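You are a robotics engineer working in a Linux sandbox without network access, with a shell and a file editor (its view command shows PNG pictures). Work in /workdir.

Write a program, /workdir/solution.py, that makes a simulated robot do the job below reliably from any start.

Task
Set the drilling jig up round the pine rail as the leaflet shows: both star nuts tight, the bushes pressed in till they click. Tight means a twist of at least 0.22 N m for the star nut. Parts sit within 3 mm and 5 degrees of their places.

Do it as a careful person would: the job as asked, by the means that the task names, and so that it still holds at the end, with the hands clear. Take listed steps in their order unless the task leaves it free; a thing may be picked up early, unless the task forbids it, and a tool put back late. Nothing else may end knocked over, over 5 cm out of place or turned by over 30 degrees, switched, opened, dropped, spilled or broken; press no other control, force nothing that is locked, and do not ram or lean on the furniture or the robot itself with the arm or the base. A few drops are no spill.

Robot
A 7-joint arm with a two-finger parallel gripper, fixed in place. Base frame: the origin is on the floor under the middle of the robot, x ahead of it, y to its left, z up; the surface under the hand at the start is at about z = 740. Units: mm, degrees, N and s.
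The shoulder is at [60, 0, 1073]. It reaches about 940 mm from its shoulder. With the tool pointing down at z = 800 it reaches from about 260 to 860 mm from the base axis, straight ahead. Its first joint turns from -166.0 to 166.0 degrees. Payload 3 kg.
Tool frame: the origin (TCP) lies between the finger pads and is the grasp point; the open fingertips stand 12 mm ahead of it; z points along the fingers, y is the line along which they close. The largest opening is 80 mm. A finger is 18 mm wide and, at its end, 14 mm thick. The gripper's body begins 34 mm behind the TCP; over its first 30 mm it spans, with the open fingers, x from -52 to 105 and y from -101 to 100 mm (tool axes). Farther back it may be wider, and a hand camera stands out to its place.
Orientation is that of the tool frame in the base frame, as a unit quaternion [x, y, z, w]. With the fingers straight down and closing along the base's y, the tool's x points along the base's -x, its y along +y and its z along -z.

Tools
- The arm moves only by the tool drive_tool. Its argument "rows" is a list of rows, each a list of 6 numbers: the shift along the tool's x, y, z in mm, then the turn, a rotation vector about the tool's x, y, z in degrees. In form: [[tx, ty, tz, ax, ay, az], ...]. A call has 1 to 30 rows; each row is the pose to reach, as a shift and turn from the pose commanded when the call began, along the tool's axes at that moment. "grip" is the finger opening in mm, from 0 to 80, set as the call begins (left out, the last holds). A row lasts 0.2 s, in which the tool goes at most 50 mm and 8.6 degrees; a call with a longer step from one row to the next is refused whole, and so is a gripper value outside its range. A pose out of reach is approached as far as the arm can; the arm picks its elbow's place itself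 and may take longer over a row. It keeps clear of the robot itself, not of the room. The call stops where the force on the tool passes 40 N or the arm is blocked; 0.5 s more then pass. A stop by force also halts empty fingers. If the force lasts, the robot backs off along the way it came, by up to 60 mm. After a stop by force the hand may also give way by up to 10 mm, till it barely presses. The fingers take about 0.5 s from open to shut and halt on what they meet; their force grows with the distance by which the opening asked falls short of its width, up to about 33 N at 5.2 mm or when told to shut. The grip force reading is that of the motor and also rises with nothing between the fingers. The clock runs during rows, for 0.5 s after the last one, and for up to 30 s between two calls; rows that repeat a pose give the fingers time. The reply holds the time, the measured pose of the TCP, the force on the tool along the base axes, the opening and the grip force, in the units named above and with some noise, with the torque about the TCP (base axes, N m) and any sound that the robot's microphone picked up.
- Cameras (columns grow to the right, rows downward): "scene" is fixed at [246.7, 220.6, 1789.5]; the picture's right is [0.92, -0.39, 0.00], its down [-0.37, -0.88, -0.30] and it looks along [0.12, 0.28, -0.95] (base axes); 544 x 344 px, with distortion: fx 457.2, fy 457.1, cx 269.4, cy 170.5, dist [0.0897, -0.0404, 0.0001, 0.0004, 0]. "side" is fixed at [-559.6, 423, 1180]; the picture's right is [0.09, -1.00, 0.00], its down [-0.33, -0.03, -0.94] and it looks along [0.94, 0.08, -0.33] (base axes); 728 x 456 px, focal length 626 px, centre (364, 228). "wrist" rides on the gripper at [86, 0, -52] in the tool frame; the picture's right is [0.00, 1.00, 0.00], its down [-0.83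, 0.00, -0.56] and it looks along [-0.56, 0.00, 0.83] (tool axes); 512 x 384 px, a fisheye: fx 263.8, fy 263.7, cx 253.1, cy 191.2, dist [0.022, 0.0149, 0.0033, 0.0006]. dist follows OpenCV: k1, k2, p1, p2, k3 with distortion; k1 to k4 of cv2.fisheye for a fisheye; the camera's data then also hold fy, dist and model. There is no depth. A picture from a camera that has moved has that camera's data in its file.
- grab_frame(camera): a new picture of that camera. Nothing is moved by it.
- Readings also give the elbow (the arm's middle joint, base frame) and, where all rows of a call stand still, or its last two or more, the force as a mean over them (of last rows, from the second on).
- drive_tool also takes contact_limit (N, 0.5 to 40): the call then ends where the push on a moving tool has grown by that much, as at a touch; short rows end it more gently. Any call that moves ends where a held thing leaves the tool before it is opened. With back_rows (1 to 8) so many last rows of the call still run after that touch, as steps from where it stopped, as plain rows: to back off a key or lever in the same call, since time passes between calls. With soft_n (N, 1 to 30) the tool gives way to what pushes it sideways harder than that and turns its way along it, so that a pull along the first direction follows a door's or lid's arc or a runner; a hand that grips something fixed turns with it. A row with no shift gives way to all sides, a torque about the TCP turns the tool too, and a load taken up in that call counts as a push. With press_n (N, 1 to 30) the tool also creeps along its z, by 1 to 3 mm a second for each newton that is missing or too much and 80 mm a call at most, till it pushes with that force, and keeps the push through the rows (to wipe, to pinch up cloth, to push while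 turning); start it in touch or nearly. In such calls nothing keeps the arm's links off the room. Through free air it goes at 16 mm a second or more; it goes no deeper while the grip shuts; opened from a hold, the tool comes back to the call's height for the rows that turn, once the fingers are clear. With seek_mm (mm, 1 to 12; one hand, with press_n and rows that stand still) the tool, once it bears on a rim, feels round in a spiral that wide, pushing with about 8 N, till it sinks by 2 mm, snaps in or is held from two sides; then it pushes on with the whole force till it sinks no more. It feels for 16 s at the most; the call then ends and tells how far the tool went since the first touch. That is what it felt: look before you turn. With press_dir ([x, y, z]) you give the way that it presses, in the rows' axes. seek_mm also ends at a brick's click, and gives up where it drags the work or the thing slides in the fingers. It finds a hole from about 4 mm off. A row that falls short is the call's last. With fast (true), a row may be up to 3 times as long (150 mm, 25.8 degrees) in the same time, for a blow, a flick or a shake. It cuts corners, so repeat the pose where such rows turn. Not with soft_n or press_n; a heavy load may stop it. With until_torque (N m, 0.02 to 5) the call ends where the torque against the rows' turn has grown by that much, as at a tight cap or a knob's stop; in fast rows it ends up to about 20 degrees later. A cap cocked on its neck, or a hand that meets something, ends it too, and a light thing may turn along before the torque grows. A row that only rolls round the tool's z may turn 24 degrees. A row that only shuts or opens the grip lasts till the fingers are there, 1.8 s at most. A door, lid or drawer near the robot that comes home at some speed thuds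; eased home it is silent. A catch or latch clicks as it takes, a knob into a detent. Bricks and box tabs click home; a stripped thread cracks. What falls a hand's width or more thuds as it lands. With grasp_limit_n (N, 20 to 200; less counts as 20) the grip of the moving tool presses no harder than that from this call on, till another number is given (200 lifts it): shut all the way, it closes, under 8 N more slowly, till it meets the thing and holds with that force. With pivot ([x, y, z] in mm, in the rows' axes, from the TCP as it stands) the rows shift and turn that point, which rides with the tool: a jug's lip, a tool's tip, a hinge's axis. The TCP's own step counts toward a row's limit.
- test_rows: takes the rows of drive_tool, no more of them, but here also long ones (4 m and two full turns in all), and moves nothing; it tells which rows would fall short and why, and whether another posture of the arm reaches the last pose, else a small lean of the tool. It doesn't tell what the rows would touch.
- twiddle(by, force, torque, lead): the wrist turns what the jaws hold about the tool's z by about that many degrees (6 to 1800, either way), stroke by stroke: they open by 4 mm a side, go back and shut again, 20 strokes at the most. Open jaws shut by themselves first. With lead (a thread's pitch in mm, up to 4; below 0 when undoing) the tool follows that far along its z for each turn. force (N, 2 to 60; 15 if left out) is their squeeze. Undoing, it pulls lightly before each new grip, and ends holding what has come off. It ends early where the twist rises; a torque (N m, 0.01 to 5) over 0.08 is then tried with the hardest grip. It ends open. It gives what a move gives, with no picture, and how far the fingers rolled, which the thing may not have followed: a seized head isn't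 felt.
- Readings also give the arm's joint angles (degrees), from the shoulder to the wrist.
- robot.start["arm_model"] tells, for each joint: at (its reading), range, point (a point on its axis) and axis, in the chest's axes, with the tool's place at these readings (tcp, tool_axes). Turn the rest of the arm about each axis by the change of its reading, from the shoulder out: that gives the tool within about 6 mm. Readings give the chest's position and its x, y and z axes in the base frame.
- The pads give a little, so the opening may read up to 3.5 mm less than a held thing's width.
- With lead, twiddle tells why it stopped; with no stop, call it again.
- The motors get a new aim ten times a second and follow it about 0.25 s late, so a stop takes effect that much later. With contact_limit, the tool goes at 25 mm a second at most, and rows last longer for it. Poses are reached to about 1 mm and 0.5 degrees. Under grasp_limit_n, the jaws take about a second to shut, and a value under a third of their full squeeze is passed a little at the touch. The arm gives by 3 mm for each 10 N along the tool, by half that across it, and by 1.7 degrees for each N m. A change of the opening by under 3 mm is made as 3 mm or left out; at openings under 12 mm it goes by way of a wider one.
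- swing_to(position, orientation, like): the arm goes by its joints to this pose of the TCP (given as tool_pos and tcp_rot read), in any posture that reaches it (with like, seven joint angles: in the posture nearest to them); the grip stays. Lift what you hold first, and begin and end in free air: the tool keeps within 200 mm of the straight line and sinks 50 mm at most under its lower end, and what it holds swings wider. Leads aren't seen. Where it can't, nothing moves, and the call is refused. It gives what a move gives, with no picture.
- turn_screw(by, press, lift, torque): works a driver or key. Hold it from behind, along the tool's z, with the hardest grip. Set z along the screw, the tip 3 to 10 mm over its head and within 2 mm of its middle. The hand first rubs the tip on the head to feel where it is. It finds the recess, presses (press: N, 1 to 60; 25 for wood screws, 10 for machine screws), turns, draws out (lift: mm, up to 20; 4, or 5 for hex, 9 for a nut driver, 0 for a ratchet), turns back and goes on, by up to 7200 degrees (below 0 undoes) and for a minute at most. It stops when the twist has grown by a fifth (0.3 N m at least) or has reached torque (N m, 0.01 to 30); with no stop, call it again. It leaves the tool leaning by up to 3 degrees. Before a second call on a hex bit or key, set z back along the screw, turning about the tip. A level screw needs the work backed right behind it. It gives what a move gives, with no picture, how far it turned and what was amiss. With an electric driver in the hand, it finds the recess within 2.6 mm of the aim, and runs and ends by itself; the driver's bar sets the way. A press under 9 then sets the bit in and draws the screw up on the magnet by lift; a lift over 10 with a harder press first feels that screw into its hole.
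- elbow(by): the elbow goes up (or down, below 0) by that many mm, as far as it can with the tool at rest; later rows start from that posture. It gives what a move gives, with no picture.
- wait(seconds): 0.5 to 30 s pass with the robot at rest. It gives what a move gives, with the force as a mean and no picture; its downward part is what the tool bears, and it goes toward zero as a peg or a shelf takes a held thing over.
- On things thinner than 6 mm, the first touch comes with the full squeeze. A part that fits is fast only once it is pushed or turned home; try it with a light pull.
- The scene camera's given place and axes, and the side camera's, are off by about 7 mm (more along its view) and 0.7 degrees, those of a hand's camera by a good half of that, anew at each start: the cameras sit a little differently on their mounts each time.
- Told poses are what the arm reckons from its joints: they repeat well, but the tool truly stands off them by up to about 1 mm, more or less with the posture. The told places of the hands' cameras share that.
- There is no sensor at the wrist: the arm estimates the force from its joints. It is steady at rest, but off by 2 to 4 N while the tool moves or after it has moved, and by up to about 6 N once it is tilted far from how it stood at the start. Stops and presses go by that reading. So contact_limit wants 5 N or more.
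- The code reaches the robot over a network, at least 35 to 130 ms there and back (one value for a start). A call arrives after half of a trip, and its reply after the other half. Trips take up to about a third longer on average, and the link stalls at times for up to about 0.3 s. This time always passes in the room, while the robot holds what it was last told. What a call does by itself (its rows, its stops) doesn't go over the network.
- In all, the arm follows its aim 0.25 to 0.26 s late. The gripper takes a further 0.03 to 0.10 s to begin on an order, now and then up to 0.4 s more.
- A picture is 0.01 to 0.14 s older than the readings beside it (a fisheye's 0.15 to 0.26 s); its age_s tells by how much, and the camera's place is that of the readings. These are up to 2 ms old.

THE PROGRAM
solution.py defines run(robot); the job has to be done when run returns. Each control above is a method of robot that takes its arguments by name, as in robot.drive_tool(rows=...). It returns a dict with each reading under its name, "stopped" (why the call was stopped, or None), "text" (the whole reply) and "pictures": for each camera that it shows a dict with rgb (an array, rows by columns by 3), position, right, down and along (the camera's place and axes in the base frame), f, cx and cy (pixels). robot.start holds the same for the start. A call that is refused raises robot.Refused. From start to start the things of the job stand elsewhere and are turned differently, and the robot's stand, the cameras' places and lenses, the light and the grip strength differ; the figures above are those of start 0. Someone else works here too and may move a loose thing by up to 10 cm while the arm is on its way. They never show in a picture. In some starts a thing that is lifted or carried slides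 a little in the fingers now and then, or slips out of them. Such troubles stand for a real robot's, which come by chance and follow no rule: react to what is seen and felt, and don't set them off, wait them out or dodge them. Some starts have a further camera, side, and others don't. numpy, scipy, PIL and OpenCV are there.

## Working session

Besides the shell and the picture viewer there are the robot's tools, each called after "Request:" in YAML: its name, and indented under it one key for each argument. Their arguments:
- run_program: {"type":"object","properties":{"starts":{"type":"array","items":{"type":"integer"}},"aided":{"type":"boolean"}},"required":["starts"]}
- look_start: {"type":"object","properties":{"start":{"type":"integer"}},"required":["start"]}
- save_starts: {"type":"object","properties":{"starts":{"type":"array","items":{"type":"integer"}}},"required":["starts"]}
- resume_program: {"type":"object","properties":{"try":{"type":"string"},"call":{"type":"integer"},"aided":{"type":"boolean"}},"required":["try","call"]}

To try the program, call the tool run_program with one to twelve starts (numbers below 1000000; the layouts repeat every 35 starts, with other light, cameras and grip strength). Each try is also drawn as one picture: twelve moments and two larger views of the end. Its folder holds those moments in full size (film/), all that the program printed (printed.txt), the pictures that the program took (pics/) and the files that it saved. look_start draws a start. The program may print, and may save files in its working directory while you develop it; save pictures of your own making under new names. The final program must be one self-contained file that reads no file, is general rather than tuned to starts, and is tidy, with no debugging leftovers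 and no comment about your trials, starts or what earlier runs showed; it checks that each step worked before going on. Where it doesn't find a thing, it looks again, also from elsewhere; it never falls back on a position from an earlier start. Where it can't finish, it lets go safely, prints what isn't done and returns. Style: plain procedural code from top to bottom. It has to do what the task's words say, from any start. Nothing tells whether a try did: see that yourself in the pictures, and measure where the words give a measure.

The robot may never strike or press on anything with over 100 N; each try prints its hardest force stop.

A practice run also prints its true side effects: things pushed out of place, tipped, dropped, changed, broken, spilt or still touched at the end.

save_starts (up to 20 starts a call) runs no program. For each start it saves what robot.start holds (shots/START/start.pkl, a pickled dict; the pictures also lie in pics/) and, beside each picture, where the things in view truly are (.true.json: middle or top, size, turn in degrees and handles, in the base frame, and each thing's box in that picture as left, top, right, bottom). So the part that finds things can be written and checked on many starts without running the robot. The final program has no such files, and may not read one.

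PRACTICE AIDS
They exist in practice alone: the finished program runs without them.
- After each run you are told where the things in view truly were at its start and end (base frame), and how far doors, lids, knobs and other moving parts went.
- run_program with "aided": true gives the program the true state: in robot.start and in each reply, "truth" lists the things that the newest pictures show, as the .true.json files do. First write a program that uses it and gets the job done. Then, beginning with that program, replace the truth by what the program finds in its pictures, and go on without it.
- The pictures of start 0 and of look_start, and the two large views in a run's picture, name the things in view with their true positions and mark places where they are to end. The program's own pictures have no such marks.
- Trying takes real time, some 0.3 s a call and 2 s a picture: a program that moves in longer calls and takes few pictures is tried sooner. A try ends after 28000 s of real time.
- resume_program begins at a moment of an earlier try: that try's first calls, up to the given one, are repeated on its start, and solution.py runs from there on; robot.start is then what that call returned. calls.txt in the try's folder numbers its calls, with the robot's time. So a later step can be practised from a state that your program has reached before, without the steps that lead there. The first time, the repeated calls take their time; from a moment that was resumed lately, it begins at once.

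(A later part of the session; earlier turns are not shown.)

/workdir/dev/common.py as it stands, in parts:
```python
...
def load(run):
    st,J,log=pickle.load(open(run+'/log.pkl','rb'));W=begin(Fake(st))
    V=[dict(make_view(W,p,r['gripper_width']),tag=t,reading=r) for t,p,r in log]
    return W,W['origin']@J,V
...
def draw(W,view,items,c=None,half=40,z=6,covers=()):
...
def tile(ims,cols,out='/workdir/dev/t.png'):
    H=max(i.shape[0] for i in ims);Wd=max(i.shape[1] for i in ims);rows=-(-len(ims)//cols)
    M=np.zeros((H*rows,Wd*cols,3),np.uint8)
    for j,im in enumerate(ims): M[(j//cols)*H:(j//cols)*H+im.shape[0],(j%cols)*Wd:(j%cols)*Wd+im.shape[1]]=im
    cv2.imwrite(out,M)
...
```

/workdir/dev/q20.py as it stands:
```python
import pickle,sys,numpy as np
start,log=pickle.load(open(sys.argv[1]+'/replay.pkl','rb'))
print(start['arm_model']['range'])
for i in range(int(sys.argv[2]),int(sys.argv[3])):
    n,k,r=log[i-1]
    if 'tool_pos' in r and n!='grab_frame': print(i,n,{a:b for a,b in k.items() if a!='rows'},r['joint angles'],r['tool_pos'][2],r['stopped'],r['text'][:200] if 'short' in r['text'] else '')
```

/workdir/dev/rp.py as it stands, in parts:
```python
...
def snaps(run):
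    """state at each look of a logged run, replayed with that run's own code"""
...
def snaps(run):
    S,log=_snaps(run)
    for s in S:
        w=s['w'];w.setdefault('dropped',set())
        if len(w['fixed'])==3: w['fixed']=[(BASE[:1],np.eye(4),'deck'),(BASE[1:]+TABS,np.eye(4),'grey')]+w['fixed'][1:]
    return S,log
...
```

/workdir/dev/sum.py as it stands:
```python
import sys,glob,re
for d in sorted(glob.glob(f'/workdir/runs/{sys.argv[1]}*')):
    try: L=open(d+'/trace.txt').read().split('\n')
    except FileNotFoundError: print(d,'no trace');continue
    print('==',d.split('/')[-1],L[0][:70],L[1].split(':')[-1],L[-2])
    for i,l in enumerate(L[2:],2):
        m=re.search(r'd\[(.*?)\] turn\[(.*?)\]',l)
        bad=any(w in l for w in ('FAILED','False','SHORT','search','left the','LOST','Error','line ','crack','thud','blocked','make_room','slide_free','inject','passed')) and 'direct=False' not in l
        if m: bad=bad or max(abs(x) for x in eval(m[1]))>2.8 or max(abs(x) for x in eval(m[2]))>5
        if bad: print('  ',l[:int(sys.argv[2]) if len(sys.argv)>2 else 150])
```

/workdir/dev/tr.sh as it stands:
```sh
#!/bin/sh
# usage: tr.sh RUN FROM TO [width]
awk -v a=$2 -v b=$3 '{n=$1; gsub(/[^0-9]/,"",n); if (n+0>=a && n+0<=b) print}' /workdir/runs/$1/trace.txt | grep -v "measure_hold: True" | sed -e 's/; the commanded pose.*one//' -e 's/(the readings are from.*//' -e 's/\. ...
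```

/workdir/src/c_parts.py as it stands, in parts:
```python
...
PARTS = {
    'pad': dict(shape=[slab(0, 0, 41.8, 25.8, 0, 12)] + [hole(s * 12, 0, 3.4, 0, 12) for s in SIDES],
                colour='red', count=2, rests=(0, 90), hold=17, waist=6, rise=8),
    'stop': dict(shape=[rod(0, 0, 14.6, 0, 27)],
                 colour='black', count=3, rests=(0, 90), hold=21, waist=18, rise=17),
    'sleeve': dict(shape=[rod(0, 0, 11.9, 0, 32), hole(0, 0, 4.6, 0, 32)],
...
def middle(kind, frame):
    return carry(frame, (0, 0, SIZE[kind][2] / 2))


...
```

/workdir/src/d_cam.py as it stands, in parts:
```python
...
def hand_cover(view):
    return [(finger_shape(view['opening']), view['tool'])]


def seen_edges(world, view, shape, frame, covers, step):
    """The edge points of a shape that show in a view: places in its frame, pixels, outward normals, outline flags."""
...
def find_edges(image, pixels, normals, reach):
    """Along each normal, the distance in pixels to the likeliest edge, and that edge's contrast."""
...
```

Request:
run_program:
  starts: [57,58,60,62,64,65,66,67,68,35,36,37]

```text
start 57: the program ran to its end; ended at 799 s after 297 calls; force stops 0; side effects: none; picture: runs/029_start57/film.png
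truly, at the start (base frame, mm): rest pad middle [550.0, 183.0, 746.0], turned 4.0 degrees; rest pad middle [727.0, 189.0, 746.0], turned 11.0 degrees; round locating stop middle [670.0, -219.0, 753.0], turned 40.0 degrees; round locating stop middle [771.0, -237.0, 753.0], turned -79.0 degrees; round locating stop middle [816.0, 249.0, 753.0], turned -157.0 degrees; pine rail blank middle [384.0, 162.0, 750.0], turned -108.0 degrees; spacer sleeve middle [613.0, 298.0, 756.0], turned 80.0 degrees; spacer sleeve middle [783.0, -11.0, 756.0], turned 161.0 degrees; drill plate middle [705.0, -45.0, 759.0], turned -90.0 degrees; drill bush middle [509.0, -290.0, 751.0], turned -80.0 degrees; drill bush middle [764.0, -84.0, 751.0], turned -91.0 degrees; star nut middle [617.0, -374.0, 754.0], turned 23.0 degrees; star nut middle [403.0, -340.0, 754.0], turned 178.0 degrees
truly, at the end (base frame, mm): rest pad middle [582.0, 17.0, 762.0], turned -90.0 degrees; rest pad middle [582.0, -107.0, 762.0], turned -90.0 degrees; round locating stop middle [620.0, 17.0, 769.0], turned 40.0 degrees; round locating stop middle [621.0, -107.0, 769.0], turned -79.0 degrees; round locating stop middle [544.0, -45.0, 769.0], turned -144.0 degrees; pine rail blank middle [582.0, -45.0, 778.0], turned -90.0 degrees; spacer sleeve middle [582.0, -158.0, 772.0], turned 80.0 degrees; spacer sleeve middle [582.0, 68.0, 772.0], turned 161.0 degrees; drill plate middle [582.0, -45.0, 793.0], turned -90.0 degrees; drill bush middle [582.0, 25.0, 801.0], turned 10.0 degrees; drill bush middle [582.0, -115.0, 801.0], turned -166.0 degrees; star nut middle [582.0, -158.0, 812.0], turned -39.0 degrees; star nut middle [582.0, 68.0, 812.0], turned 135.0 degrees; jig leaflet middle [936.0, -20.0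, 873.0], turned -92.0 degrees
The pad has slipped out of the fingers.
The jig is set up.

start 58: the program ran to its end; ended at 859 s after 331 calls; force stops 0; side effects: none; picture: runs/029_start58/film.png
truly, at the start (base frame, mm): rest pad middle [516.0, 179.0, 746.0], turned 145.0 degrees; rest pad middle [787.0, 236.0, 746.0], turned -38.0 degrees; round locating stop middle [449.0, -339.0, 753.0], turned -28.0 degrees; round locating stop middle [586.0, -350.0, 753.0], turned -149.0 degrees; round locating stop middle [661.0, 240.0, 753.0], turned 44.0 degrees; pine rail blank middle [438.0, 252.0, 750.0], turned 92.0 degrees; spacer sleeve middle [473.0, -62.0, 756.0], turned 110.0 degrees; spacer sleeve middle [568.0, 362.0, 756.0], turned 98.0 degrees; drill plate middle [705.0, 5.0, 759.0], turned -90.0 degrees; drill bush middle [738.0, -161.0, 751.0], turned -158.0 degrees; drill bush middle [546.0, -300.0, 751.0], turned -90.0 degrees; star nut middle [760.0, -269.0, 754.0], turned -147.0 degrees; star nut middle [677.0, -213.0, 754.0], turned 157.0 degrees
truly, at the end (base frame, mm): rest pad middle [582.0, -57.0, 762.0], turned 90.0 degrees; rest pad middle [582.0, 67.0, 762.0], turned -90.0 degrees; round locating stop middle [621.0, 67.0, 769.0], turned -28.0 degrees; round locating stop middle [544.0, 5.0, 769.0], turned -179.0 degrees; round locating stop middle [620.0, -57.0, 769.0], turned 45.0 degrees; pine rail blank middle [582.0, 5.0, 778.0], turned 90.0 degrees; spacer sleeve middle [582.0, 118.0, 772.0], turned 141.0 degrees; spacer sleeve middle [582.0, -108.0, 772.0], turned 38.0 degrees; drill plate middle [582.0, 5.0, 793.0], turned -90.0 degrees; drill bush middle [581.0, -65.0, 801.0], turned 37.0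 degrees; drill bush middle [582.0, 75.0, 801.0], turned 0.0 degrees; star nut middle [582.0, -108.0, 812.0], turned -160.0 degrees; star nut middle [582.0, 118.0, 812.0], turned 82.0 degrees; jig leaflet middle [941.0, -92.0, 873.0], turned -92.0 degrees
The jig is set up.

start 60: the program ran to its end; ended at 841 s after 315 calls; force stops 0; side effects: none; picture: runs/029_start60/film.png
truly, at the start (base frame, mm): rest pad middle [446.0, -89.0, 746.0], turned -177.0 degrees; rest pad middle [801.0, 208.0, 746.0], turned 36.0 degrees; round locating stop middle [673.0, -349.0, 753.0], turned -178.0 degrees; round locating stop middle [739.0, -430.0, 753.0], turned 174.0 degrees; round locating stop middle [538.0, 159.0, 753.0], turned 179.0 degrees; pine rail blank middle [758.0, 366.0, 750.0], turned 10.0 degrees; spacer sleeve middle [774.0, 135.0, 756.0], turned 143.0 degrees; spacer sleeve middle [443.0, 244.0, 756.0], turned -134.0 degrees; drill plate middle [705.0, -45.0, 759.0], turned -90.0 degrees; drill bush middle [452.0, -148.0, 751.0], turned -50.0 degrees; drill bush middle [657.0, -249.0, 751.0], turned -137.0 degrees; star nut middle [427.0, -418.0, 754.0], turned 37.0 degrees; star nut middle [384.0, -251.0, 754.0], turned -109.0 degrees
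truly, at the end (base frame, mm): rest pad middle [582.0, 17.0, 762.0], turned 90.0 degrees; rest pad middle [582.0, -107.0, 762.0], turned 90.0 degrees; round locating stop middle [620.0, 17.0, 769.0], turned -178.0 degrees; round locating stop middle [544.0, -45.0, 769.0], turned -103.0 degrees; round locating stop middle [620.0, -107.0, 769.0], turned 174.0 degrees; pine rail blank middle [582.0, -45.0, 778.0], turned 90.0 degrees; spacer sleeve middle [582.0, 68.0, 772.0], turned 128.0 degrees; spacer sleeve middle [582.0, -158.0, 772.0], turned 166.0 degrees; drill plate middle [582.0, -45.0, 793.0], turned -90.0 degrees; drill bush middle [582.0, -115.0, 801.0], turned 174.0 degrees; drill bush middle [582.0, 25.0, 801.0], turned -48.0 degrees; star nut middle [582.0, -158.0, 812.0], turned 81.0 degrees; star nut middle [582.0, 68.0, 812.0], turned -159.0 degrees; jig leaflet middle [917.0, -71.0, 873.0], turned -92.0 degrees
The jig is set up.

start 62: the program ran to its end; ended at 923 s after 403 calls; force stops 0; side effects: none; picture: runs/029_start62/film.png
truly, at the start (base frame, mm): rest pad middle [463.0, 652.0, 746.0], turned 14.0 degrees; rest pad middle [318.0, 702.0, 746.0], turned 59.0 degrees; round locating stop middle [475.0, 278.0, 753.0], turned -131.0 degrees; round locating stop middle [801.0, 363.0, 753.0], turned 20.0 degrees; round locating stop middle [320.0, 619.0, 753.0], turned 113.0 degrees; pine rail blank middle [296.0, 284.0, 750.0], turned 170.0 degrees; spacer sleeve middle [495.0, 597.0, 756.0], turned -106.0 degrees; spacer sleeve middle [445.0, 575.0, 756.0], turned 142.0 degrees; drill plate middle [601.0, 467.0, 759.0], turned -45.0 degrees; drill bush middle [682.0, 474.0, 751.0], turned -146.0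 degrees; drill bush middle [655.0, 157.0, 751.0], turned -128.0 degrees; star nut middle [742.0, 41.0, 754.0], turned 63.0 degrees; star nut middle [724.0, 345.0, 754.0], turned -177.0 degrees
truly, at the end (base frame, mm): rest pad middle [470.0, 423.0, 762.0], turned -45.0 degrees; rest pad middle [558.0, 336.0, 762.0], turned -45.0 degrees; round locating stop middle [497.0, 451.0, 769.0], turned -129.0 degrees; round locating stop middle [487.0, 353.0, 769.0], turned 15.0 degrees; round locating stop middle [585.0, 363.0, 769.0], turned 116.0 degrees; pine rail blank middle [514.0, 379.0, 778.0], turned 135.0 degrees; spacer sleeve middle [594.0, 299.0, 772.0], turned -151.0 degrees; spacer sleeve middle [434.0, 459.0, 772.0], turned 142.0 degrees; drill plate middle [514.0, 380.0, 793.0], turned -45.0 degrees; drill bush middle [563.0, 330.0, 801.0], turned 124.0 degrees; drill bush middle [465.0, 429.0, 801.0], turned -38.0 degrees; star nut middle [594.0, 300.0, 812.0], turned 125.0 degrees; star nut middle [434.0, 460.0, 812.0], turned 66.0 degrees; jig leaflet middle [752.0, 611.0, 873.0], turned -45.0 degrees
The jig is set up.

start 64: the program ran to its end; ended at 994 s after 387 calls; force stops 1, the hardest at 40 N; side effects: none; picture: runs/029_start64/film.png
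truly, at the start (base frame, mm): rest pad middle [349.0, 692.0, 746.0], turned 79.0 degrees; rest pad middle [399.0, 745.0, 746.0], turned -141.0 degrees; round locating stop middle [730.0, 184.0, 753.0], turned 116.0 degrees; round locating stop middle [857.0, 351.0, 753.0], turned 178.0 degrees; round locating stop middle [324.0, 795.0, 753.0], turned 10.0 degrees; pine rail blank middle [220.0, 496.0, 750.0], turned 92.0 degrees; spacer sleeve middle [360.0, 404.0, 756.0], turned 128.0 degrees; spacer sleeve middle [438.0, 694.0, 756.0], turned -35.0 degrees; drill plate middle [601.0, 538.0, 759.0], turned -45.0 degrees; drill bush middle [430.0, 402.0, 751.0], turned 12.0 degrees; drill bush middle [465.0, 344.0, 751.0], turned 167.0 degrees; star nut middle [422.0, 283.0, 754.0], turned -145.0 degrees; star nut middle [761.0, 366.0, 754.0], turned 28.0 degrees
truly, at the end (base frame, mm): rest pad middle [470.0, 494.0, 762.0], turned -45.0 degrees; rest pad middle [558.0, 407.0, 762.0], turned 135.0 degrees; round locating stop middle [497.0, 522.0, 769.0], turned 124.0 degrees; round locating stop middle [487.0, 424.0, 769.0], turned 138.0 degrees; round locating stop middle [585.0, 434.0, 769.0], turned 11.0 degrees; pine rail blank middle [515.0, 451.0, 778.0], turned 135.0 degrees; spacer sleeve middle [434.0, 530.0, 772.0], turned 80.0 degrees; spacer sleeve middle [594.0, 370.0, 772.0], turned -125.0 degrees; drill plate middle [513.0, 451.0, 793.0], turned -45.0 degrees; drill bush middle [563.0, 401.0, 801.0], turned -94.0 degrees; drill bush middle [464.0, 500.0, 801.0], turned -103.0 degrees; star nut middle [434.0, 530.0, 812.0], turned 126.0 degrees; star nut middle [594.0, 371.0, 812.0], turned 7.0 degrees; jig leaflet middle [741.0, 682.0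, 873.0], turned -44.0 degrees
The stop has slipped out of the fingers.
The sleeve has slipped out of the fingers.
The jig is set up.

start 65: the program ran to its end; ended at 967 s after 367 calls; force stops 0; side effects: none; picture: runs/029_start65/film.png
truly, at the start (base frame, mm): rest pad middle [388.0, 87.0, 746.0], turned 176.0 degrees; rest pad middle [767.0, 32.0, 746.0], turned -81.0 degrees; round locating stop middle [536.0, -316.0, 753.0], turned -78.0 degrees; round locating stop middle [482.0, -356.0, 753.0], turned -102.0 degrees; round locating stop middle [429.0, -51.0, 753.0], turned -128.0 degrees; pine rail blank middle [546.0, 283.0, 750.0], turned -11.0 degrees; spacer sleeve middle [683.0, 270.0, 756.0], turned -59.0 degrees; spacer sleeve middle [662.0, 98.0, 756.0], turned -57.0 degrees; drill plate middle [705.0, -95.0, 759.0], turned -90.0 degrees; drill bush middle [391.0, -110.0, 751.0], turned 65.0 degrees; drill bush middle [671.0, -376.0, 751.0], turned 176.0 degrees; star nut middle [789.0, -209.0, 754.0], turned 66.0 degrees; star nut middle [553.0, -486.0, 754.0], turned -114.0 degrees
truly, at the end (base frame, mm): rest pad middle [582.0, -157.0, 762.0], turned 90.0 degrees; rest pad middle [582.0, -33.0, 762.0], turned -90.0 degrees; round locating stop middle [620.0, -33.0, 769.0], turned -79.0 degrees; round locating stop middle [544.0, -95.0, 769.0], turned -103.0 degrees; round locating stop middle [620.0, -157.0, 769.0], turned -125.0 degrees; pine rail blank middle [582.0, -95.0, 778.0], turned 90.0 degrees; spacer sleeve middle [582.0, -208.0, 772.0], turned -58.0 degrees; spacer sleeve middle [582.0, 18.0, 772.0], turned -57.0 degrees; drill plate middle [582.0, -95.0, 793.0], turned -90.0 degrees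; drill bush middle [582.0, -25.0, 801.0], turned 154.0 degrees; drill bush middle [582.0, -165.0, 801.0], turned 85.0 degrees; star nut middle [582.0, -208.0, 812.0], turned -158.0 degrees; star nut middle [582.0, 18.0, 812.0], turned -101.0 degrees; jig leaflet middle [935.0, -117.0, 873.0], turned -91.0 degrees
The jig is set up.

start 66: the program ran to its end; ended at 848 s after 319 calls; force stops 0; side effects: none; picture: runs/029_start66/film.png
truly, at the start (base frame, mm): rest pad middle [413.0, 243.0, 746.0], turned 53.0 degrees; rest pad middle [723.0, 276.0, 746.0], turned 88.0 degrees; round locating stop middle [409.0, -394.0, 753.0], turned 21.0 degrees; round locating stop middle [820.0, -441.0, 753.0], turned 136.0 degrees; round locating stop middle [661.0, 329.0, 753.0], turned 91.0 degrees; pine rail blank middle [583.0, 180.0, 750.0], turned 88.0 degrees; spacer sleeve middle [660.0, 111.0, 756.0], turned 22.0 degrees; spacer sleeve middle [411.0, 87.0, 756.0], turned -14.0 degrees; drill plate middle [705.0, -95.0, 759.0], turned -90.0 degrees; drill bush middle [440.0, -21.0, 751.0], turned 82.0 degrees; drill bush middle [353.0, -257.0, 751.0], turned -40.0 degrees; star nut middle [727.0, -342.0, 754.0], turned 14.0 degrees; star nut middle [456.0, -268.0, 754.0], turned 12.0 degrees
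truly, at the end (base frame, mm): rest pad middle [582.0, -157.0, 762.0], turned -89.0 degrees; rest pad middle [582.0, -33.0, 762.0], turned 90.0 degrees; round locating stop middle [620.0, -33.0, 769.0], turned 20.0 degrees; round locating stop middle [544.0, -95.0, 769.0], turned -10.0 degrees; round locating stop middle [620.0, -157.0, 769.0], turned 2.0 degrees; pine rail blank middle [583.0, -96.0, 778.0], turned 90.0 degrees; spacer sleeve middle [582.0, -209.0, 772.0], turned 20.0 degrees; spacer sleeve middle [582.0, 18.0, 772.0], turned -89.0 degrees; drill plate middle [582.0, -95.0, 793.0], turned -90.0 degrees; drill bush middle [582.0, -165.0, 801.0], turned -98.0 degrees; drill bush middle [582.0, -25.0, 801.0], turned 50.0 degrees; star nut middle [582.0, -208.0, 812.0], turned -41.0 degrees; star nut middle [582.0, 18.0, 812.0], turned -39.0 degrees; jig leaflet middle [915.0, -117.0, 873.0], turned -85.0 degrees
The jig is set up.

start 67: the program ran to its end; ended at 918 s after 347 calls; force stops 0; side effects: none; picture: runs/029_start67/film.png
truly, at the start (base frame, mm): rest pad middle [701.0, 53.0, 746.0], turned -163.0 degrees; rest pad middle [482.0, 290.0, 746.0], turned -67.0 degrees; round locating stop middle [752.0, -335.0, 753.0], turned -65.0 degrees; round locating stop middle [568.0, -552.0, 753.0], turned 162.0 degrees; round locating stop middle [617.0, 131.0, 753.0], turned 56.0 degrees; pine rail blank middle [462.0, 148.0, 750.0], turned -28.0 degrees; spacer sleeve middle [698.0, 159.0, 756.0], turned -102.0 degrees; spacer sleeve middle [428.0, -16.0, 756.0], turned -130.0 degrees; drill plate middle [705.0, -145.0, 759.0], turned -90.0 degrees; drill bush middle [756.0, -243.0, 751.0], turned -139.0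 degrees; drill bush middle [542.0, -428.0, 751.0], turned -121.0 degrees; star nut middle [457.0, -173.0, 754.0], turned 39.0 degrees; star nut middle [706.0, -402.0, 754.0], turned -33.0 degrees
truly, at the end (base frame, mm): rest pad middle [582.0, -83.0, 762.0], turned 90.0 degrees; rest pad middle [582.0, -207.0, 762.0], turned -90.0 degrees; round locating stop middle [621.0, -83.0, 769.0], turned -62.0 degrees; round locating stop middle [544.0, -145.0, 769.0], turned -109.0 degrees; round locating stop middle [621.0, -207.0, 769.0], turned 56.0 degrees; pine rail blank middle [583.0, -146.0, 778.0], turned 90.0 degrees; spacer sleeve middle [582.0, -258.0, 772.0], turned -147.0 degrees; spacer sleeve middle [582.0, -32.0, 772.0], turned -130.0 degrees; drill plate middle [582.0, -145.0, 793.0], turned -90.0 degrees; drill bush middle [582.0, -215.0, 801.0], turned 146.0 degrees; drill bush middle [582.0, -75.0, 801.0], turned -34.0 degrees; star nut middle [582.0, -32.0, 812.0], turned 17.0 degrees; star nut middle [582.0, -258.0, 812.0], turned -100.0 degrees; jig leaflet middle [908.0, -278.0, 873.0], turned -84.0 degrees
The pad has slipped out of the fingers.
The pad has slipped out of the fingers.
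The jig is set up.

start 68: the program ran to its end; ended at 833 s after 305 calls; force stops 0; side effects: none; picture: runs/029_start68/film.png
truly, at the start (base frame, mm): rest pad middle [359.0, 603.0, 746.0], turned -106.0 degrees; rest pad middle [501.0, 655.0, 746.0], turned 143.0 degrees; round locating stop middle [703.0, 388.0, 753.0], turned 109.0 degrees; round locating stop middle [613.0, 234.0, 753.0], turned 62.0 degrees; round locating stop middle [345.0, 739.0, 753.0], turned 93.0 degrees; pine rail blank middle [175.0, 635.0, 750.0], turned 158.0 degrees; spacer sleeve middle [445.0, 309.0, 756.0], turned 50.0 degrees; spacer sleeve middle [233.0, 309.0, 756.0], turned -101.0 degrees; drill plate middle [566.0, 502.0, 759.0], turned -45.0 degrees; drill bush middle [440.0, 248.0, 751.0], turned 8.0 degrees; drill bush middle [671.0, 120.0, 751.0], turned 90.0 degrees; star nut middle [781.0, 190.0, 754.0], turned 163.0 degrees; star nut middle [617.0, 539.0, 754.0], turned -58.0 degrees
truly, at the end (base frame, mm): rest pad middle [522.0, 371.0, 762.0], turned 135.0 degrees; rest pad middle [435.0, 459.0, 762.0], turned 135.0 degrees; round locating stop middle [550.0, 399.0, 769.0], turned 108.0 degrees; round locating stop middle [462.0, 486.0, 769.0], turned 61.0 degrees; round locating stop middle [452.0, 388.0, 769.0], turned 93.0 degrees; pine rail blank middle [479.0, 416.0, 778.0], turned 135.0 degrees; spacer sleeve middle [398.0, 495.0, 772.0], turned 50.0 degrees; spacer sleeve middle [558.0, 335.0, 772.0], turned -146.0 degrees; drill plate middle [479.0, 415.0, 793.0], turned -45.0 degrees; drill bush middle [429.0, 465.0, 801.0], turned 98.0 degrees; drill bush middle [528.0, 366.0, 801.0], turned 0.0 degrees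; star nut middle [399.0, 495.0, 812.0], turned -175.0 degrees; star nut middle [559.0, 335.0, 812.0], turned -113.0 degrees; jig leaflet middle [726.0, 652.0, 873.0], turned -47.0 degrees
The pad has slipped out of the fingers.
The jig is set up.

start 35: the program ran to its end; ended at 863 s after 331 calls; force stops 0; side effects: none; picture: runs/029_start35/film.png
truly, at the start (base frame, mm): rest pad middle [172.0, 558.0, 746.0], turned 138.0 degrees; rest pad middle [136.0, 705.0, 746.0], turned 49.0 degrees; round locating stop middle [606.0, 226.0, 753.0], turned -100.0 degrees; round locating stop middle [597.0, 438.0, 753.0], turned 110.0 degrees; round locating stop middle [292.0, 797.0, 753.0], turned 25.0 degrees; pine rail blank middle [53.0, 672.0, 750.0], turned 140.0 degrees; spacer sleeve middle [276.0, 700.0, 756.0], turned -157.0 degrees; spacer sleeve middle [277.0, 415.0, 756.0], turned 74.0 degrees; drill plate middle [460.0, 608.0, 759.0], turned -45.0 degrees; drill bush middle [676.0, 417.0, 751.0], turned -89.0 degrees; drill bush middle [537.0, 197.0, 751.0], turned 174.0 degrees; star nut middle [256.0, 328.0, 754.0], turned 178.0 degrees; star nut middle [421.0, 293.0, 754.0], turned 24.0 degrees; jig leaflet middle [641.0, 657.0, 873.0], turned -43.0 degrees
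truly, at the end (base frame, mm): rest pad middle [329.0, 565.0, 762.0], turned 134.0 degrees; rest pad middle [417.0, 477.0, 762.0], turned -45.0 degrees; round locating stop middle [444.0, 505.0, 769.0], turned -73.0 degrees; round locating stop middle [356.0, 592.0, 769.0], turned 107.0 degrees; round locating stop middle [346.0, 494.0, 769.0], turned 18.0 degrees; pine rail blank middle [374.0, 521.0, 778.0], turned 135.0 degrees; spacer sleeve middle [453.0, 441.0, 772.0], turned -157.0 degrees; spacer sleeve middle [293.0, 601.0, 772.0], turned 74.0 degrees; drill plate middle [373.0, 521.0, 793.0], turned -45.0 degrees; drill bush middle [323.0, 571.0, 801.0], turned 1.0 degrees; drill bush middle [422.0, 472.0, 801.0], turned 69.0 degrees; star nut middle [293.0, 601.0, 812.0], turned 67.0 degrees; star nut middle [453.0, 441.0, 812.0], turned -55.0 degrees; jig leaflet middle [641.0, 657.0, 873.0], turned -43.0 degrees
The jig is set up.

start 36: the program ran to its end; ended at 1058 s after 430 calls; force stops 0; side effects: none; picture: runs/029_start36/film.png
truly, at the start (base frame, mm): rest pad middle [168.0, 794.0, 746.0], turned -16.0 degrees; rest pad middle [104.0, 737.0, 746.0], turned -25.0 degrees; round locating stop middle [492.0, 510.0, 753.0], turned -111.0 degrees; round locating stop middle [680.0, 471.0, 753.0], turned 152.0 degrees; round locating stop middle [237.0, 853.0, 753.0], turned -52.0 degrees; pine rail blank middle [35.0, 580.0, 750.0], turned -2.0 degrees; spacer sleeve middle [208.0, 536.0, 756.0], turned 13.0 degrees; spacer sleeve middle [67.0, 834.0, 756.0], turned 55.0 degrees; drill plate middle [389.0, 679.0, 759.0], turned -45.0 degrees; drill bush middle [585.0, 393.0, 751.0], turned 9.0 degrees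; drill bush middle [577.0, 461.0, 751.0], turned 60.0 degrees; star nut middle [495.0, 666.0, 754.0], turned 63.0 degrees; star nut middle [371.0, 390.0, 754.0], turned -117.0 degrees
truly, at the end (base frame, mm): rest pad middle [346.0, 548.0, 762.0], turned 135.0 degrees; rest pad middle [258.0, 636.0, 762.0], turned -45.0 degrees; round locating stop middle [285.0, 663.0, 769.0], turned -101.0 degrees; round locating stop middle [373.0, 575.0, 769.0], turned 101.0 degrees; round locating stop middle [275.0, 565.0, 769.0], turned 173.0 degrees; pine rail blank middle [303.0, 592.0, 778.0], turned -45.0 degrees; spacer sleeve middle [222.0, 672.0, 772.0], turned 11.0 degrees; spacer sleeve middle [382.0, 512.0, 772.0], turned -36.0 degrees; drill plate middle [302.0, 592.0, 793.0], turned -45.0 degrees; drill bush middle [351.0, 542.0, 801.0], turned -170.0 degrees; drill bush middle [252.0, 642.0, 801.0], turned 122.0 degrees; star nut middle [382.0, 512.0, 812.0], turned -114.0 degrees; star nut middle [222.0, 672.0, 812.0], turned 120.0 degrees; jig leaflet middle [558.0, 842.0, 873.0], turned -46.0 degrees
The pad has slipped out of the fingers.
The stop has slipped out of the fingers.
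The jig is set up.

start 37: the program ran to its end; ended at 924 s after 372 calls; force stops 0; side effects: none; picture: runs/029_start37/film.png
truly, at the start (base frame, mm): rest pad middle [742.0, -28.0, 746.0], turned -178.0 degrees; rest pad middle [363.0, 198.0, 746.0], turned 33.0 degrees; round locating stop middle [757.0, -366.0, 753.0], turned 15.0 degrees; round locating stop middle [359.0, -278.0, 753.0], turned 62.0 degrees; round locating stop middle [676.0, 181.0, 753.0], turned 17.0 degrees; pine rail blank middle [432.0, 338.0, 750.0], turned -169.0 degrees; spacer sleeve middle [756.0, 31.0, 756.0], turned 91.0 degrees; spacer sleeve middle [581.0, 414.0, 756.0], turned -87.0 degrees; drill plate middle [705.0, 5.0, 759.0], turned -90.0 degrees; drill bush middle [675.0, -186.0, 751.0], turned 126.0 degrees; drill bush middle [812.0, -98.0, 751.0], turned -19.0 degrees; star nut middle [683.0, -281.0, 754.0], turned -86.0 degrees; star nut middle [392.0, -48.0, 754.0], turned 133.0 degrees
truly, at the end (base frame, mm): rest pad middle [582.0, -57.0, 762.0], turned 90.0 degrees; rest pad middle [582.0, 67.0, 762.0], turned -90.0 degrees; round locating stop middle [544.0, 5.0, 769.0], turned 45.0 degrees; round locating stop middle [621.0, -57.0, 769.0], turned 59.0 degrees; round locating stop middle [621.0, 67.0, 769.0], turned 15.0 degrees; pine rail blank middle [583.0, 4.0, 778.0], turned -90.0 degrees; spacer sleeve middle [582.0, 118.0, 772.0], turned 61.0 degrees; spacer sleeve middle [582.0, -108.0, 772.0], turned -162.0 degrees; drill plate middle [582.0, 5.0, 793.0], turned -90.0 degrees; drill bush middle [582.0, 75.0, 801.0], turned -160.0 degrees; drill bush middle [582.0, -65.0, 801.0], turned -108.0 degrees; star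 nut middle [582.0, -108.0, 812.0], turned -105.0 degrees; star nut middle [582.0, 118.0, 812.0], turned 20.0 degrees; jig leaflet middle [943.0, 12.0, 873.0], turned -90.0 degrees
The jig is set up.
```

```bash
cd /workdir && python3 dev/sum.py 029 120; cat > dev/chk.py <<'EOF'
import pickle,sys,glob,numpy as np
for d in sorted(glob.glob(f'/workdir/runs/{sys.argv[1]}*')):
    start,log=pickle.load(open(d+'/replay.pkl','rb'));T=[];cur=[];snap=0;F=0;H=[]
    for n,k,r in log:
        if n=='drive_tool' and k['rows']==[[0,0,0,0,0,1.0]]*2: cur.append(r['torque'][2])
        elif cur: T.append(f"{np.mean(cur[-8:]):.2f}/{len(cur)}");cur=[]
        if r.get('heard'): H.append(str(r['heard']))
        if 'ft_force' in r and n!='grab_frame': F=max(F,np.linalg.norm(r['ft_force']))
    print(d.split('/')[-1],T,H,round(F))
EOF
python3 dev/chk.py 029
```

```text
== 029_start35 [27 42s] calibrate: share 0.97 mount [87.1, -1.0, -59.0] z0 740.8  [97.0, 191.0] 2 cpu 47
== 029_start36 [27 40s] calibrate: share 1.00 mount [89.6, 0.3, -50.3] z0 739.7  [5.0, 263.0] -1 cpu 68
   [77]   drive_tool stopped in row 15: the held thing left the tool; the commanded pose is now the measured on 
   [77 137s] travel: SHORT of [62.0, 0.2, 51.1, -270.0, -0.6, 0.0] at [55.8, -1.8, 99.5, -268.9, -0.7, 0.4]
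   [79 141s] insert: False LOST
   [85 150s] seated: pad False NONE
   [91 165s] search: pad[25.1, -16.0, 22.0] up1.00 yaw96 s1.01
   [139]   drive_tool stopped in row 4: the held thing left the tool; the commanded pose is now the measured one 
   [141 262s] pick_up: stop[353.4, 181.2, 13.5] up1.00 yaw0 s0.98 FAILED
   [148 277s] search: stop[-230.7, 142.1, 13.5] up1.00 yaw0 s0.99; stop[353.1, 181.1, 13.5] up1.00 yaw-0 s0.98
   [264 493s] measure_hold: True d[0.1, -0.0, 5.4] turn[-0.0, 0.0, -0.2] open 39.5
   [264 493s] insert: False off [-0.3, -0.4, 26.5, 0.4, 0.2, 0.0]
== 029_start37 [25 38s] calibrate: share 0.99 mount [89.3, 4.0, -58.1] z0 741.0  [-7.0, 268.0] 0 cpu 58
   [54 103s] measure_hold: False d[-0.8, -0.0, -0.0] turn[-0.0, -0.0, 0.0] open 41.4
   [56 107s] pick_up: pad[33.6, 160.8, 6.0] up1.00 yaw-178 s1.02 FAILED
   [58 109s] search: pad[33.2, 160.8, 6.0] up1.00 yaw-177 s0.98
   [64 119s] measure_hold: False d[3.7, -0.0, 0.1] turn[-0.1, -0.3, 0.1] open 41.4
   [66 123s] pick_up: pad[33.2, 160.8, 6.0] up1.00 yaw-177 s0.98 FAILED
   [68 125s] search: pad[34.3, 160.9, 6.0] up1.00 yaw-177 s0.98
   [74 136s] measure_hold: False d[0.8, 0.0, 0.0] turn[0.0, -0.0, -0.0] open 41.4
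   [76 140s] pick_up: pad[34.3, 160.9, 6.0] up1.00 yaw-177 s0.98 FAILED
   [78 142s] search: pad[33.6, 161.1, 6.0] up1.00 yaw-177 s1.01
   [84 152s] measure_hold: False d[-1.2, 0.0, -0.0] turn[-0.2, 0.1, 0.1] open 41.5
   [86 156s] pick_up: pad[33.6, 161.1, 6.0] up1.00 yaw-177 s1.01 FAILED
   [88 158s] search: pad[34.2, 161.1, 6.0] up1.00 yaw-177 s0.99
   [94 168s] measure_hold: False d[0.6, -0.0, 0.1] turn[-0.0, -2.0, 0.0] open 41.4
   [96 172s] pick_up: pad[34.2, 161.1, 6.0] up1.00 yaw-177 s0.99 FAILED
   [98 174s] search: pad[34.4, 161.1, 6.0] up1.00 yaw-177 s0.98
   [177 309s] measure_hold: True d[3.0, -0.1, -0.1] turn[-0.0, -1.0, -0.0] open 22.9
   [235 411s] pick_up: nut[53.3, -190.1, 14.0] up1.00 yaw-17 s0.98 FAILED
   [239 417s] search: nut[286.0, 100.8, 14.0] up1.00 yaw3 s1.01; nut[-21.5, -145.8, 14.0] up1.00 yaw-17 s0.97
== 029_start57 [25 37s] calibrate: share 0.96 mount [83.3, 1.0, -52.9] z0 740.8  [-30.0, 261.0] -2 cpu 41
   [33]   drive_tool stopped in row 20: the held thing left the tool; the commanded pose is now the measured on 
   [33 71s] travel: SHORT of [-62.0, -0.7, 50.6, 90.0, -0.2, 0.0] at [-61.7, -0.5, 74.7, -269.8, -0.1, -0.2]
   [35 76s] insert: False LOST
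== 029_start58 [26 40s] calibrate: share 0.97 mount [82.2, -1.8, -39.7] z0 740.3  [95.0, 265.0] -2 cpu 48
   [130 231s] pick_up: sleeve[67.6, -108.7, 16.0] up1.00 yaw0 s0.94 FAILED
== 029_start60 [25 38s] calibrate: share 1.00 mount [87.5, -0.1, -49.7] z0 739.7  [24.0, 241.0] -2 cpu 48
== 029_start62 [27 41s] calibrate: share 0.98 mount [91.1, -2.5, -59.1] z0 740.4  [3.0, 237.0] -0 cpu 50
   [104 146s] insert: False off [-1.9, -0.2, 13.4, -0.3, 0.2, 0.3]
== 029_start64 [27 42s] calibrate: share 0.98 mount [81.2, 1.3, -48.2] z0 740.8  [-3.0, 228.0] 1 cpu 70
   [49 103s] measure_hold: False d[-0.0, -0.0, -0.8] turn[0.1, 1.4, -0.1] open 25.0
   [51 107s] pick_up: pad[-289.7, 126.9, 6.0] up1.00 yaw174 s0.97 FAILED
   [53 110s] search: pad[-289.8, 126.2, 6.0] up1.00 yaw174 s1.02
   [60 123s] measure_hold: False d[-0.2, 0.0, -0.0] turn[-0.0, 0.0, 0.0] open 25.0
   [62 127s] pick_up: pad[-289.8, 126.2, 6.0] up1.00 yaw174 s1.02 FAILED
   [64 131s] search: pad[-289.1, 125.6, 6.0] up1.00 yaw174 s1.02
   [70 142s] measure_hold: False d[2.9, -0.3, -2.2] turn[-0.2, 0.2, -0.4] open 25.0
   [72 146s] pick_up: pad[-289.1, 125.6, 6.0] up1.00 yaw174 s1.02 FAILED
   [74 150s] search: pad[-290.3, 124.8, 6.0] up1.00 yaw173 s1.02
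   [80 161s] measure_hold: False d[0.9, 0.1, 0.0] turn[0.0, -0.0, 0.1] open 25.0
   [82 165s] pick_up: pad[-290.3, 124.8, 6.0] up1.00 yaw173 s1.02 FAILED
   [84 169s] search: pad[-290.4, 123.6, 6.0] up1.00 yaw173 s1.02
   [160]   drive_tool stopped in row 9: the held thing left the tool; the commanded pose is now the measured one 
   [160 304s] travel: SHORT of [260.0, -60.0, 55.4, 65.7, 30.2, 0.0] at [260.8, -60.1, 55.7, 65.8, 30.3, 0.1]
   [164 312s] search: stop[256.4, -56.7, 13.5] up1.00 yaw-0 s0.91
   [186]   drive_tool stopped in row 5: the held thing left the tool; the commanded pose is now the measured one 
   [188 351s] pick_up: sleeve[-75.8, -141.9, 16.0] up1.00 yaw0 s0.98 FAILED
   [194 368s] search: sleeve[-225.4, 118.9, 16.0] up1.00 yaw-0 s0.99; sleeve[-73.6, -143.1, 16.0] up1.00 yaw0 s0.96
   [353]   drive_tool stopped in row 2: the force on the tool passed its limit at 40 N (the readings are from af snap
== 029_start65 [27 41s] calibrate: share 1.01 mount [90.6, 2.5, -53.7] z0 740.1  [18.0, 259.0] -1 cpu 54
   [180 348s] tighten: False [-113.5, 0.3, 83.9, -230.4, 0.0, 0.0]
   [188 359s] seated: nut False NONE
   [194 372s] search: nut[391.2, -27.5, 14.0] up1.00 yaw36 s1.00; nut[-180.3, 51.0, 14.0] up-1.00 yaw-12 s0.94
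   [256 640s] pick_up: nut[-300.1, 179.8, 24.0] up-0.30 yaw105 s0.70 FAILED
   [310 884s] search: bush[281.1, 90.9, 11.5] up1.00 yaw0 s0.98; bush[15.6, -191.5, 11.5] up1.00 yaw0 s0.90
== 029_start66 [25 37s] calibrate: share 1.00 mount [88.2, 3.9, -52.2] z0 739.6  [31.0, 241.0] 5 cpu 50
   [117 233s] pick_up: sleeve[-186.3, -168.2, 16.0] up1.00 yaw-0 s0.83 FAILED
   [121 240s] search: sleeve[-206.2, 79.4, 16.0] up1.00 yaw0 s0.93; sleeve[-181.8, -171.5, 16.0] up1.00 yaw0 s0.92
== 029_start67 [25 38s] calibrate: share 1.00 mount [85.8, -1.8, -54.6] z0 741.1  [142.0, 232.0] 7 cpu 63
   [33]   drive_tool stopped in row 7: the held thing left the tool; the commanded pose is now the measured one thud
   [33 74s] travel: SHORT of [-61.9, -0.6, 50.9, -270.0, -0.6, 0.0] at [-168.0, 90.5, 100.0, -186.7, -0.3, 0.1]
   [35 78s] insert: False LOST
   [41 95s] search: pad[-434.7, -101.5, 6.0] up1.00 yaw114 s1.00; pad[-178.5, 102.1, 6.0] up1.00 yaw-177 s1.02
   [49]   drive_tool stopped in row 16: the held thing left the tool; the commanded pose is now the measured on 
   [49 115s] travel: SHORT of [-61.9, -0.7, 51.5, 90.0, -0.6, 0.0] at [-75.9, 11.9, 100.8, -258.6, -0.3, 0.1]
   [51 120s] insert: False LOST
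   [57 129s] seated: pad False NONE
   [63 145s] search: pad[-434.7, -101.5, 6.0] up1.00 yaw114 s1.00; pad[-84.1, 20.2, 22.0] up1.00 yaw109 s1.01
   [99 218s] measure_hold: True d[0.2, 0.1, 4.0] turn[-0.0, 0.7, 0.1] open 24.7
== 029_start68 [28 43s] calibrate: share 1.01 mount [86.1, -2.1, -49.4] z0 740.1  [3.0, 249.0] -2 cpu 46
   [36]   drive_tool stopped in row 14: the held thing left the tool; the commanded pose is now the measured on 
   [36 82s] travel: SHORT of [-62.2, 0.7, 50.2, 90.0, -0.6, -0.0] at [-62.4, 0.5, 49.9, 89.9, -0.5, 0.2]
   [38 87s] insert: False LOST
   [47 105s] pick_up: pad[-217.2, 48.3, 6.0] up1.00 yaw-151 s0.99 FAILED
   [53 122s] search: pad[-213.8, 129.0, 6.0] up1.00 yaw-168 s1.01
   [63 144s] measure_hold: True d[0.6, -0.1, 3.0] turn[-0.0, 1.2, 0.0] open 24.8
029_start35 ['0.47/12', '0.43/13'] ['snap', 'snap'] 30
029_start36 ['0.45/20', '0.41/12'] ['snap', 'snap'] 31
029_start37 ['0.42/12', '0.45/17'] ['snap', 'snap'] 27
029_start57 ['0.43/20', '0.46/12'] ['snap', 'snap'] 27
029_start58 ['0.42/12', '0.40/16'] ['snap', 'snap'] 25
029_start60 ['0.43/12', '0.60/12'] ['snap', 'snap'] 27
029_start62 ['0.41/12', '0.51/12'] ['snap', 'snap'] 30
029_start64 ['0.44/12', '0.44/12'] ['snap', 'snap'] 30
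029_start65 ['0.45/12', '0.47/12'] ['snap', 'snap'] 29
029_start66 ['0.47/12', '0.42/16'] ['snap', 'snap'] 26
029_start67 ['0.41/17', '0.43/12'] ['thud', 'snap', 'snap'] 27
029_start68 ['0.45/13', '0.43/12'] ['snap', 'snap'] 27
```

```bash
cd /workdir && dev/tr.sh 029_start65 168 188 170; grep -A8 "^\[90 " runs/029_start62/trace.txt | cut -c1-150 | head -3;  awk '{n=$1; gsub(/[^0-9]/,"",n); if (n+0>=78 && n+0<=104) print}' runs/029_start62/trace.txt | cut -c1-140; python3 dev/q20.py runs/029_start65 170 181 | cut -c1-200; cat > dev/q21.py <<'EOF'
exec(open('/workdir/dev/rp.py').read())
ims=[]
for run,idx in (('runs/029_start37',(54,74,104)),('runs/029_start64',(49,70,90))):
    S,log=snaps(run)
    for i in idx:
        s=min([s for s in S if s['fn'][0]=='measure_hold'],key=lambda s:abs(s['i']-i));W=s['w'];v=s['view'];F=v['tool']@W['held']['pose']
        sh=PARTS['pad']['shape'];X,px,n,o=seen_edges(W,v,sh,F,hand_cover(v),1.0);off,c=find_edges(v['image'],px,n,2)
        print(s['i'],v['grain'],o.sum(),np.percentile(c[o],[10,50,90]).round(1),np.mean(np.abs(off[o])<1.2).round(2),(F[:3,3]).round(1))
        ims.append(draw(W,v,[(sh,F)],middle('pad',F),66,3))
tile(ims,3)
EOF
python3 dev/q21.py
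```

```text
[170] pick_up: nut[114,207,14] up1.00 yaw36 s0.99 -> [114,206,26,95,0,0] direct=True m7 cost 3
[174] insert: True off [-0,0,0,-359,-0,-0]
[175]   twiddle the grip shut on nothing 
[180] tighten: False [-113,0,83,-230,0,0]
[188] seated: nut False NONE
[80 122s] measure_hold: True d[0.0, -0.0, 0.0] turn[0.0, -0.1, 0.0] open 25.1
[84 126s] measure_hold: True d[-0.0, 0.0, 0.0] turn[-0.0, 0.1, -0.0] open 25.1
[88 130s] measure_hold: True d[-0.1, 0.0, 0.0] turn[-0.0, -0.2, -0.0] open 25.1
[92 134s] measure_hold: True d[0.0, -0.0, -0.0] turn[-0.0, 0.1, -0.0] open 25.1
[96 138s] measure_hold: True d[0.0, 0.0, 0.1] turn[-0.0, 0.4, 0.0] open 25.1
[100 142s] measure_hold: True d[-0.0, 0.0, -0.1] turn[-0.0, -0.4, -0.0] open 25.1
[104 146s] measure_hold: True d[0.0, 0.0, -0.0] turn[-0.0, 0.1, -0.0] open 25.1
[104 146s] insert: False off [-1.9, -0.2, 13.4, -0.3, 0.2, 0.3]
[[-164.0, 164.0], [-99.0, 99.0], [-164.0, 164.0], [6.0, 174.0], [-164.0, 164.0], [-33.0, 179.0], [-209.0, 119.0]]
170 drive_tool {} [-14.4, 58.5, -2.5, 68.3, 2.7, 53.4, -22.9] 796.3 None 
171 drive_tool {} [3.0, 17.6, -0.9, 133.7, 0.5, 28.3, 2.0] 845.6 None 
173 drive_tool {'contact_limit': 15} [2.9, 18.2, -0.9, 133.6, 0.5, 27.9, 1.9] 841.4 None 
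174 drive_tool {'contact_limit': 6} [2.8, 19.5, -0.8, 133.7, 0.5, 26.2, 1.6] 831.5 stopped in row 4: the force on the tool changed by as much as was asked; the commanded pose now lies on the row's lin
175 twiddle {'by': 1800, 'torque': 0.3, 'lead': 1.25} [8.8, 18.3, -6.4, 133.8, 4.1, 27.4, -40.4] 840.6 the grip shut on nothing 
176 drive_tool {'grip': 56} [8.8, 18.3, -6.4, 133.8, 4.1, 27.4, -40.4] 840.6 None 
177 drive_tool {} [8.8, 18.3, -6.4, 133.8, 4.1, 27.4, -40.4] 840.6 None 
178 drive_tool {} [8.4, 21.1, -5.9, 132.6, 4.7, 26.5, -40.9] 823.9 None 
179 drive_tool {'grip': 0} [8.4, 21.1, -5.9, 132.6, 4.7, 26.5, -40.9] 823.9 None 
180 drive_tool {'grip': 56} [8.4, 21.1, -5.9, 132.6, 4.7, 26.5, -40.9] 824.0 None 
54 0.8 112 [ 1.1  1.6 30.5] 0.96 [ 33.9 160.4  -0. ]
74 0.8 110 [1.1 1.6 2.2] 0.91 [ 3.330e+01  1.617e+02 -1.000e-01]
104 0.8 110 [ 1.1  1.7 22. ] 0.61 [ 34.2 160.3   0. ]
49 0.8 96 [ 1.   1.8 12.9] 0.96 [-290.6  125.9    0.4]
70 0.8 95 [1.1 1.5 2.7] 0.86 [-2.909e+02  1.242e+02  1.000e-01]
90 0.8 91 [ 1.2  2.7 42.3] 0.91 [-2.915e+02  1.228e+02  2.000e-01]
```

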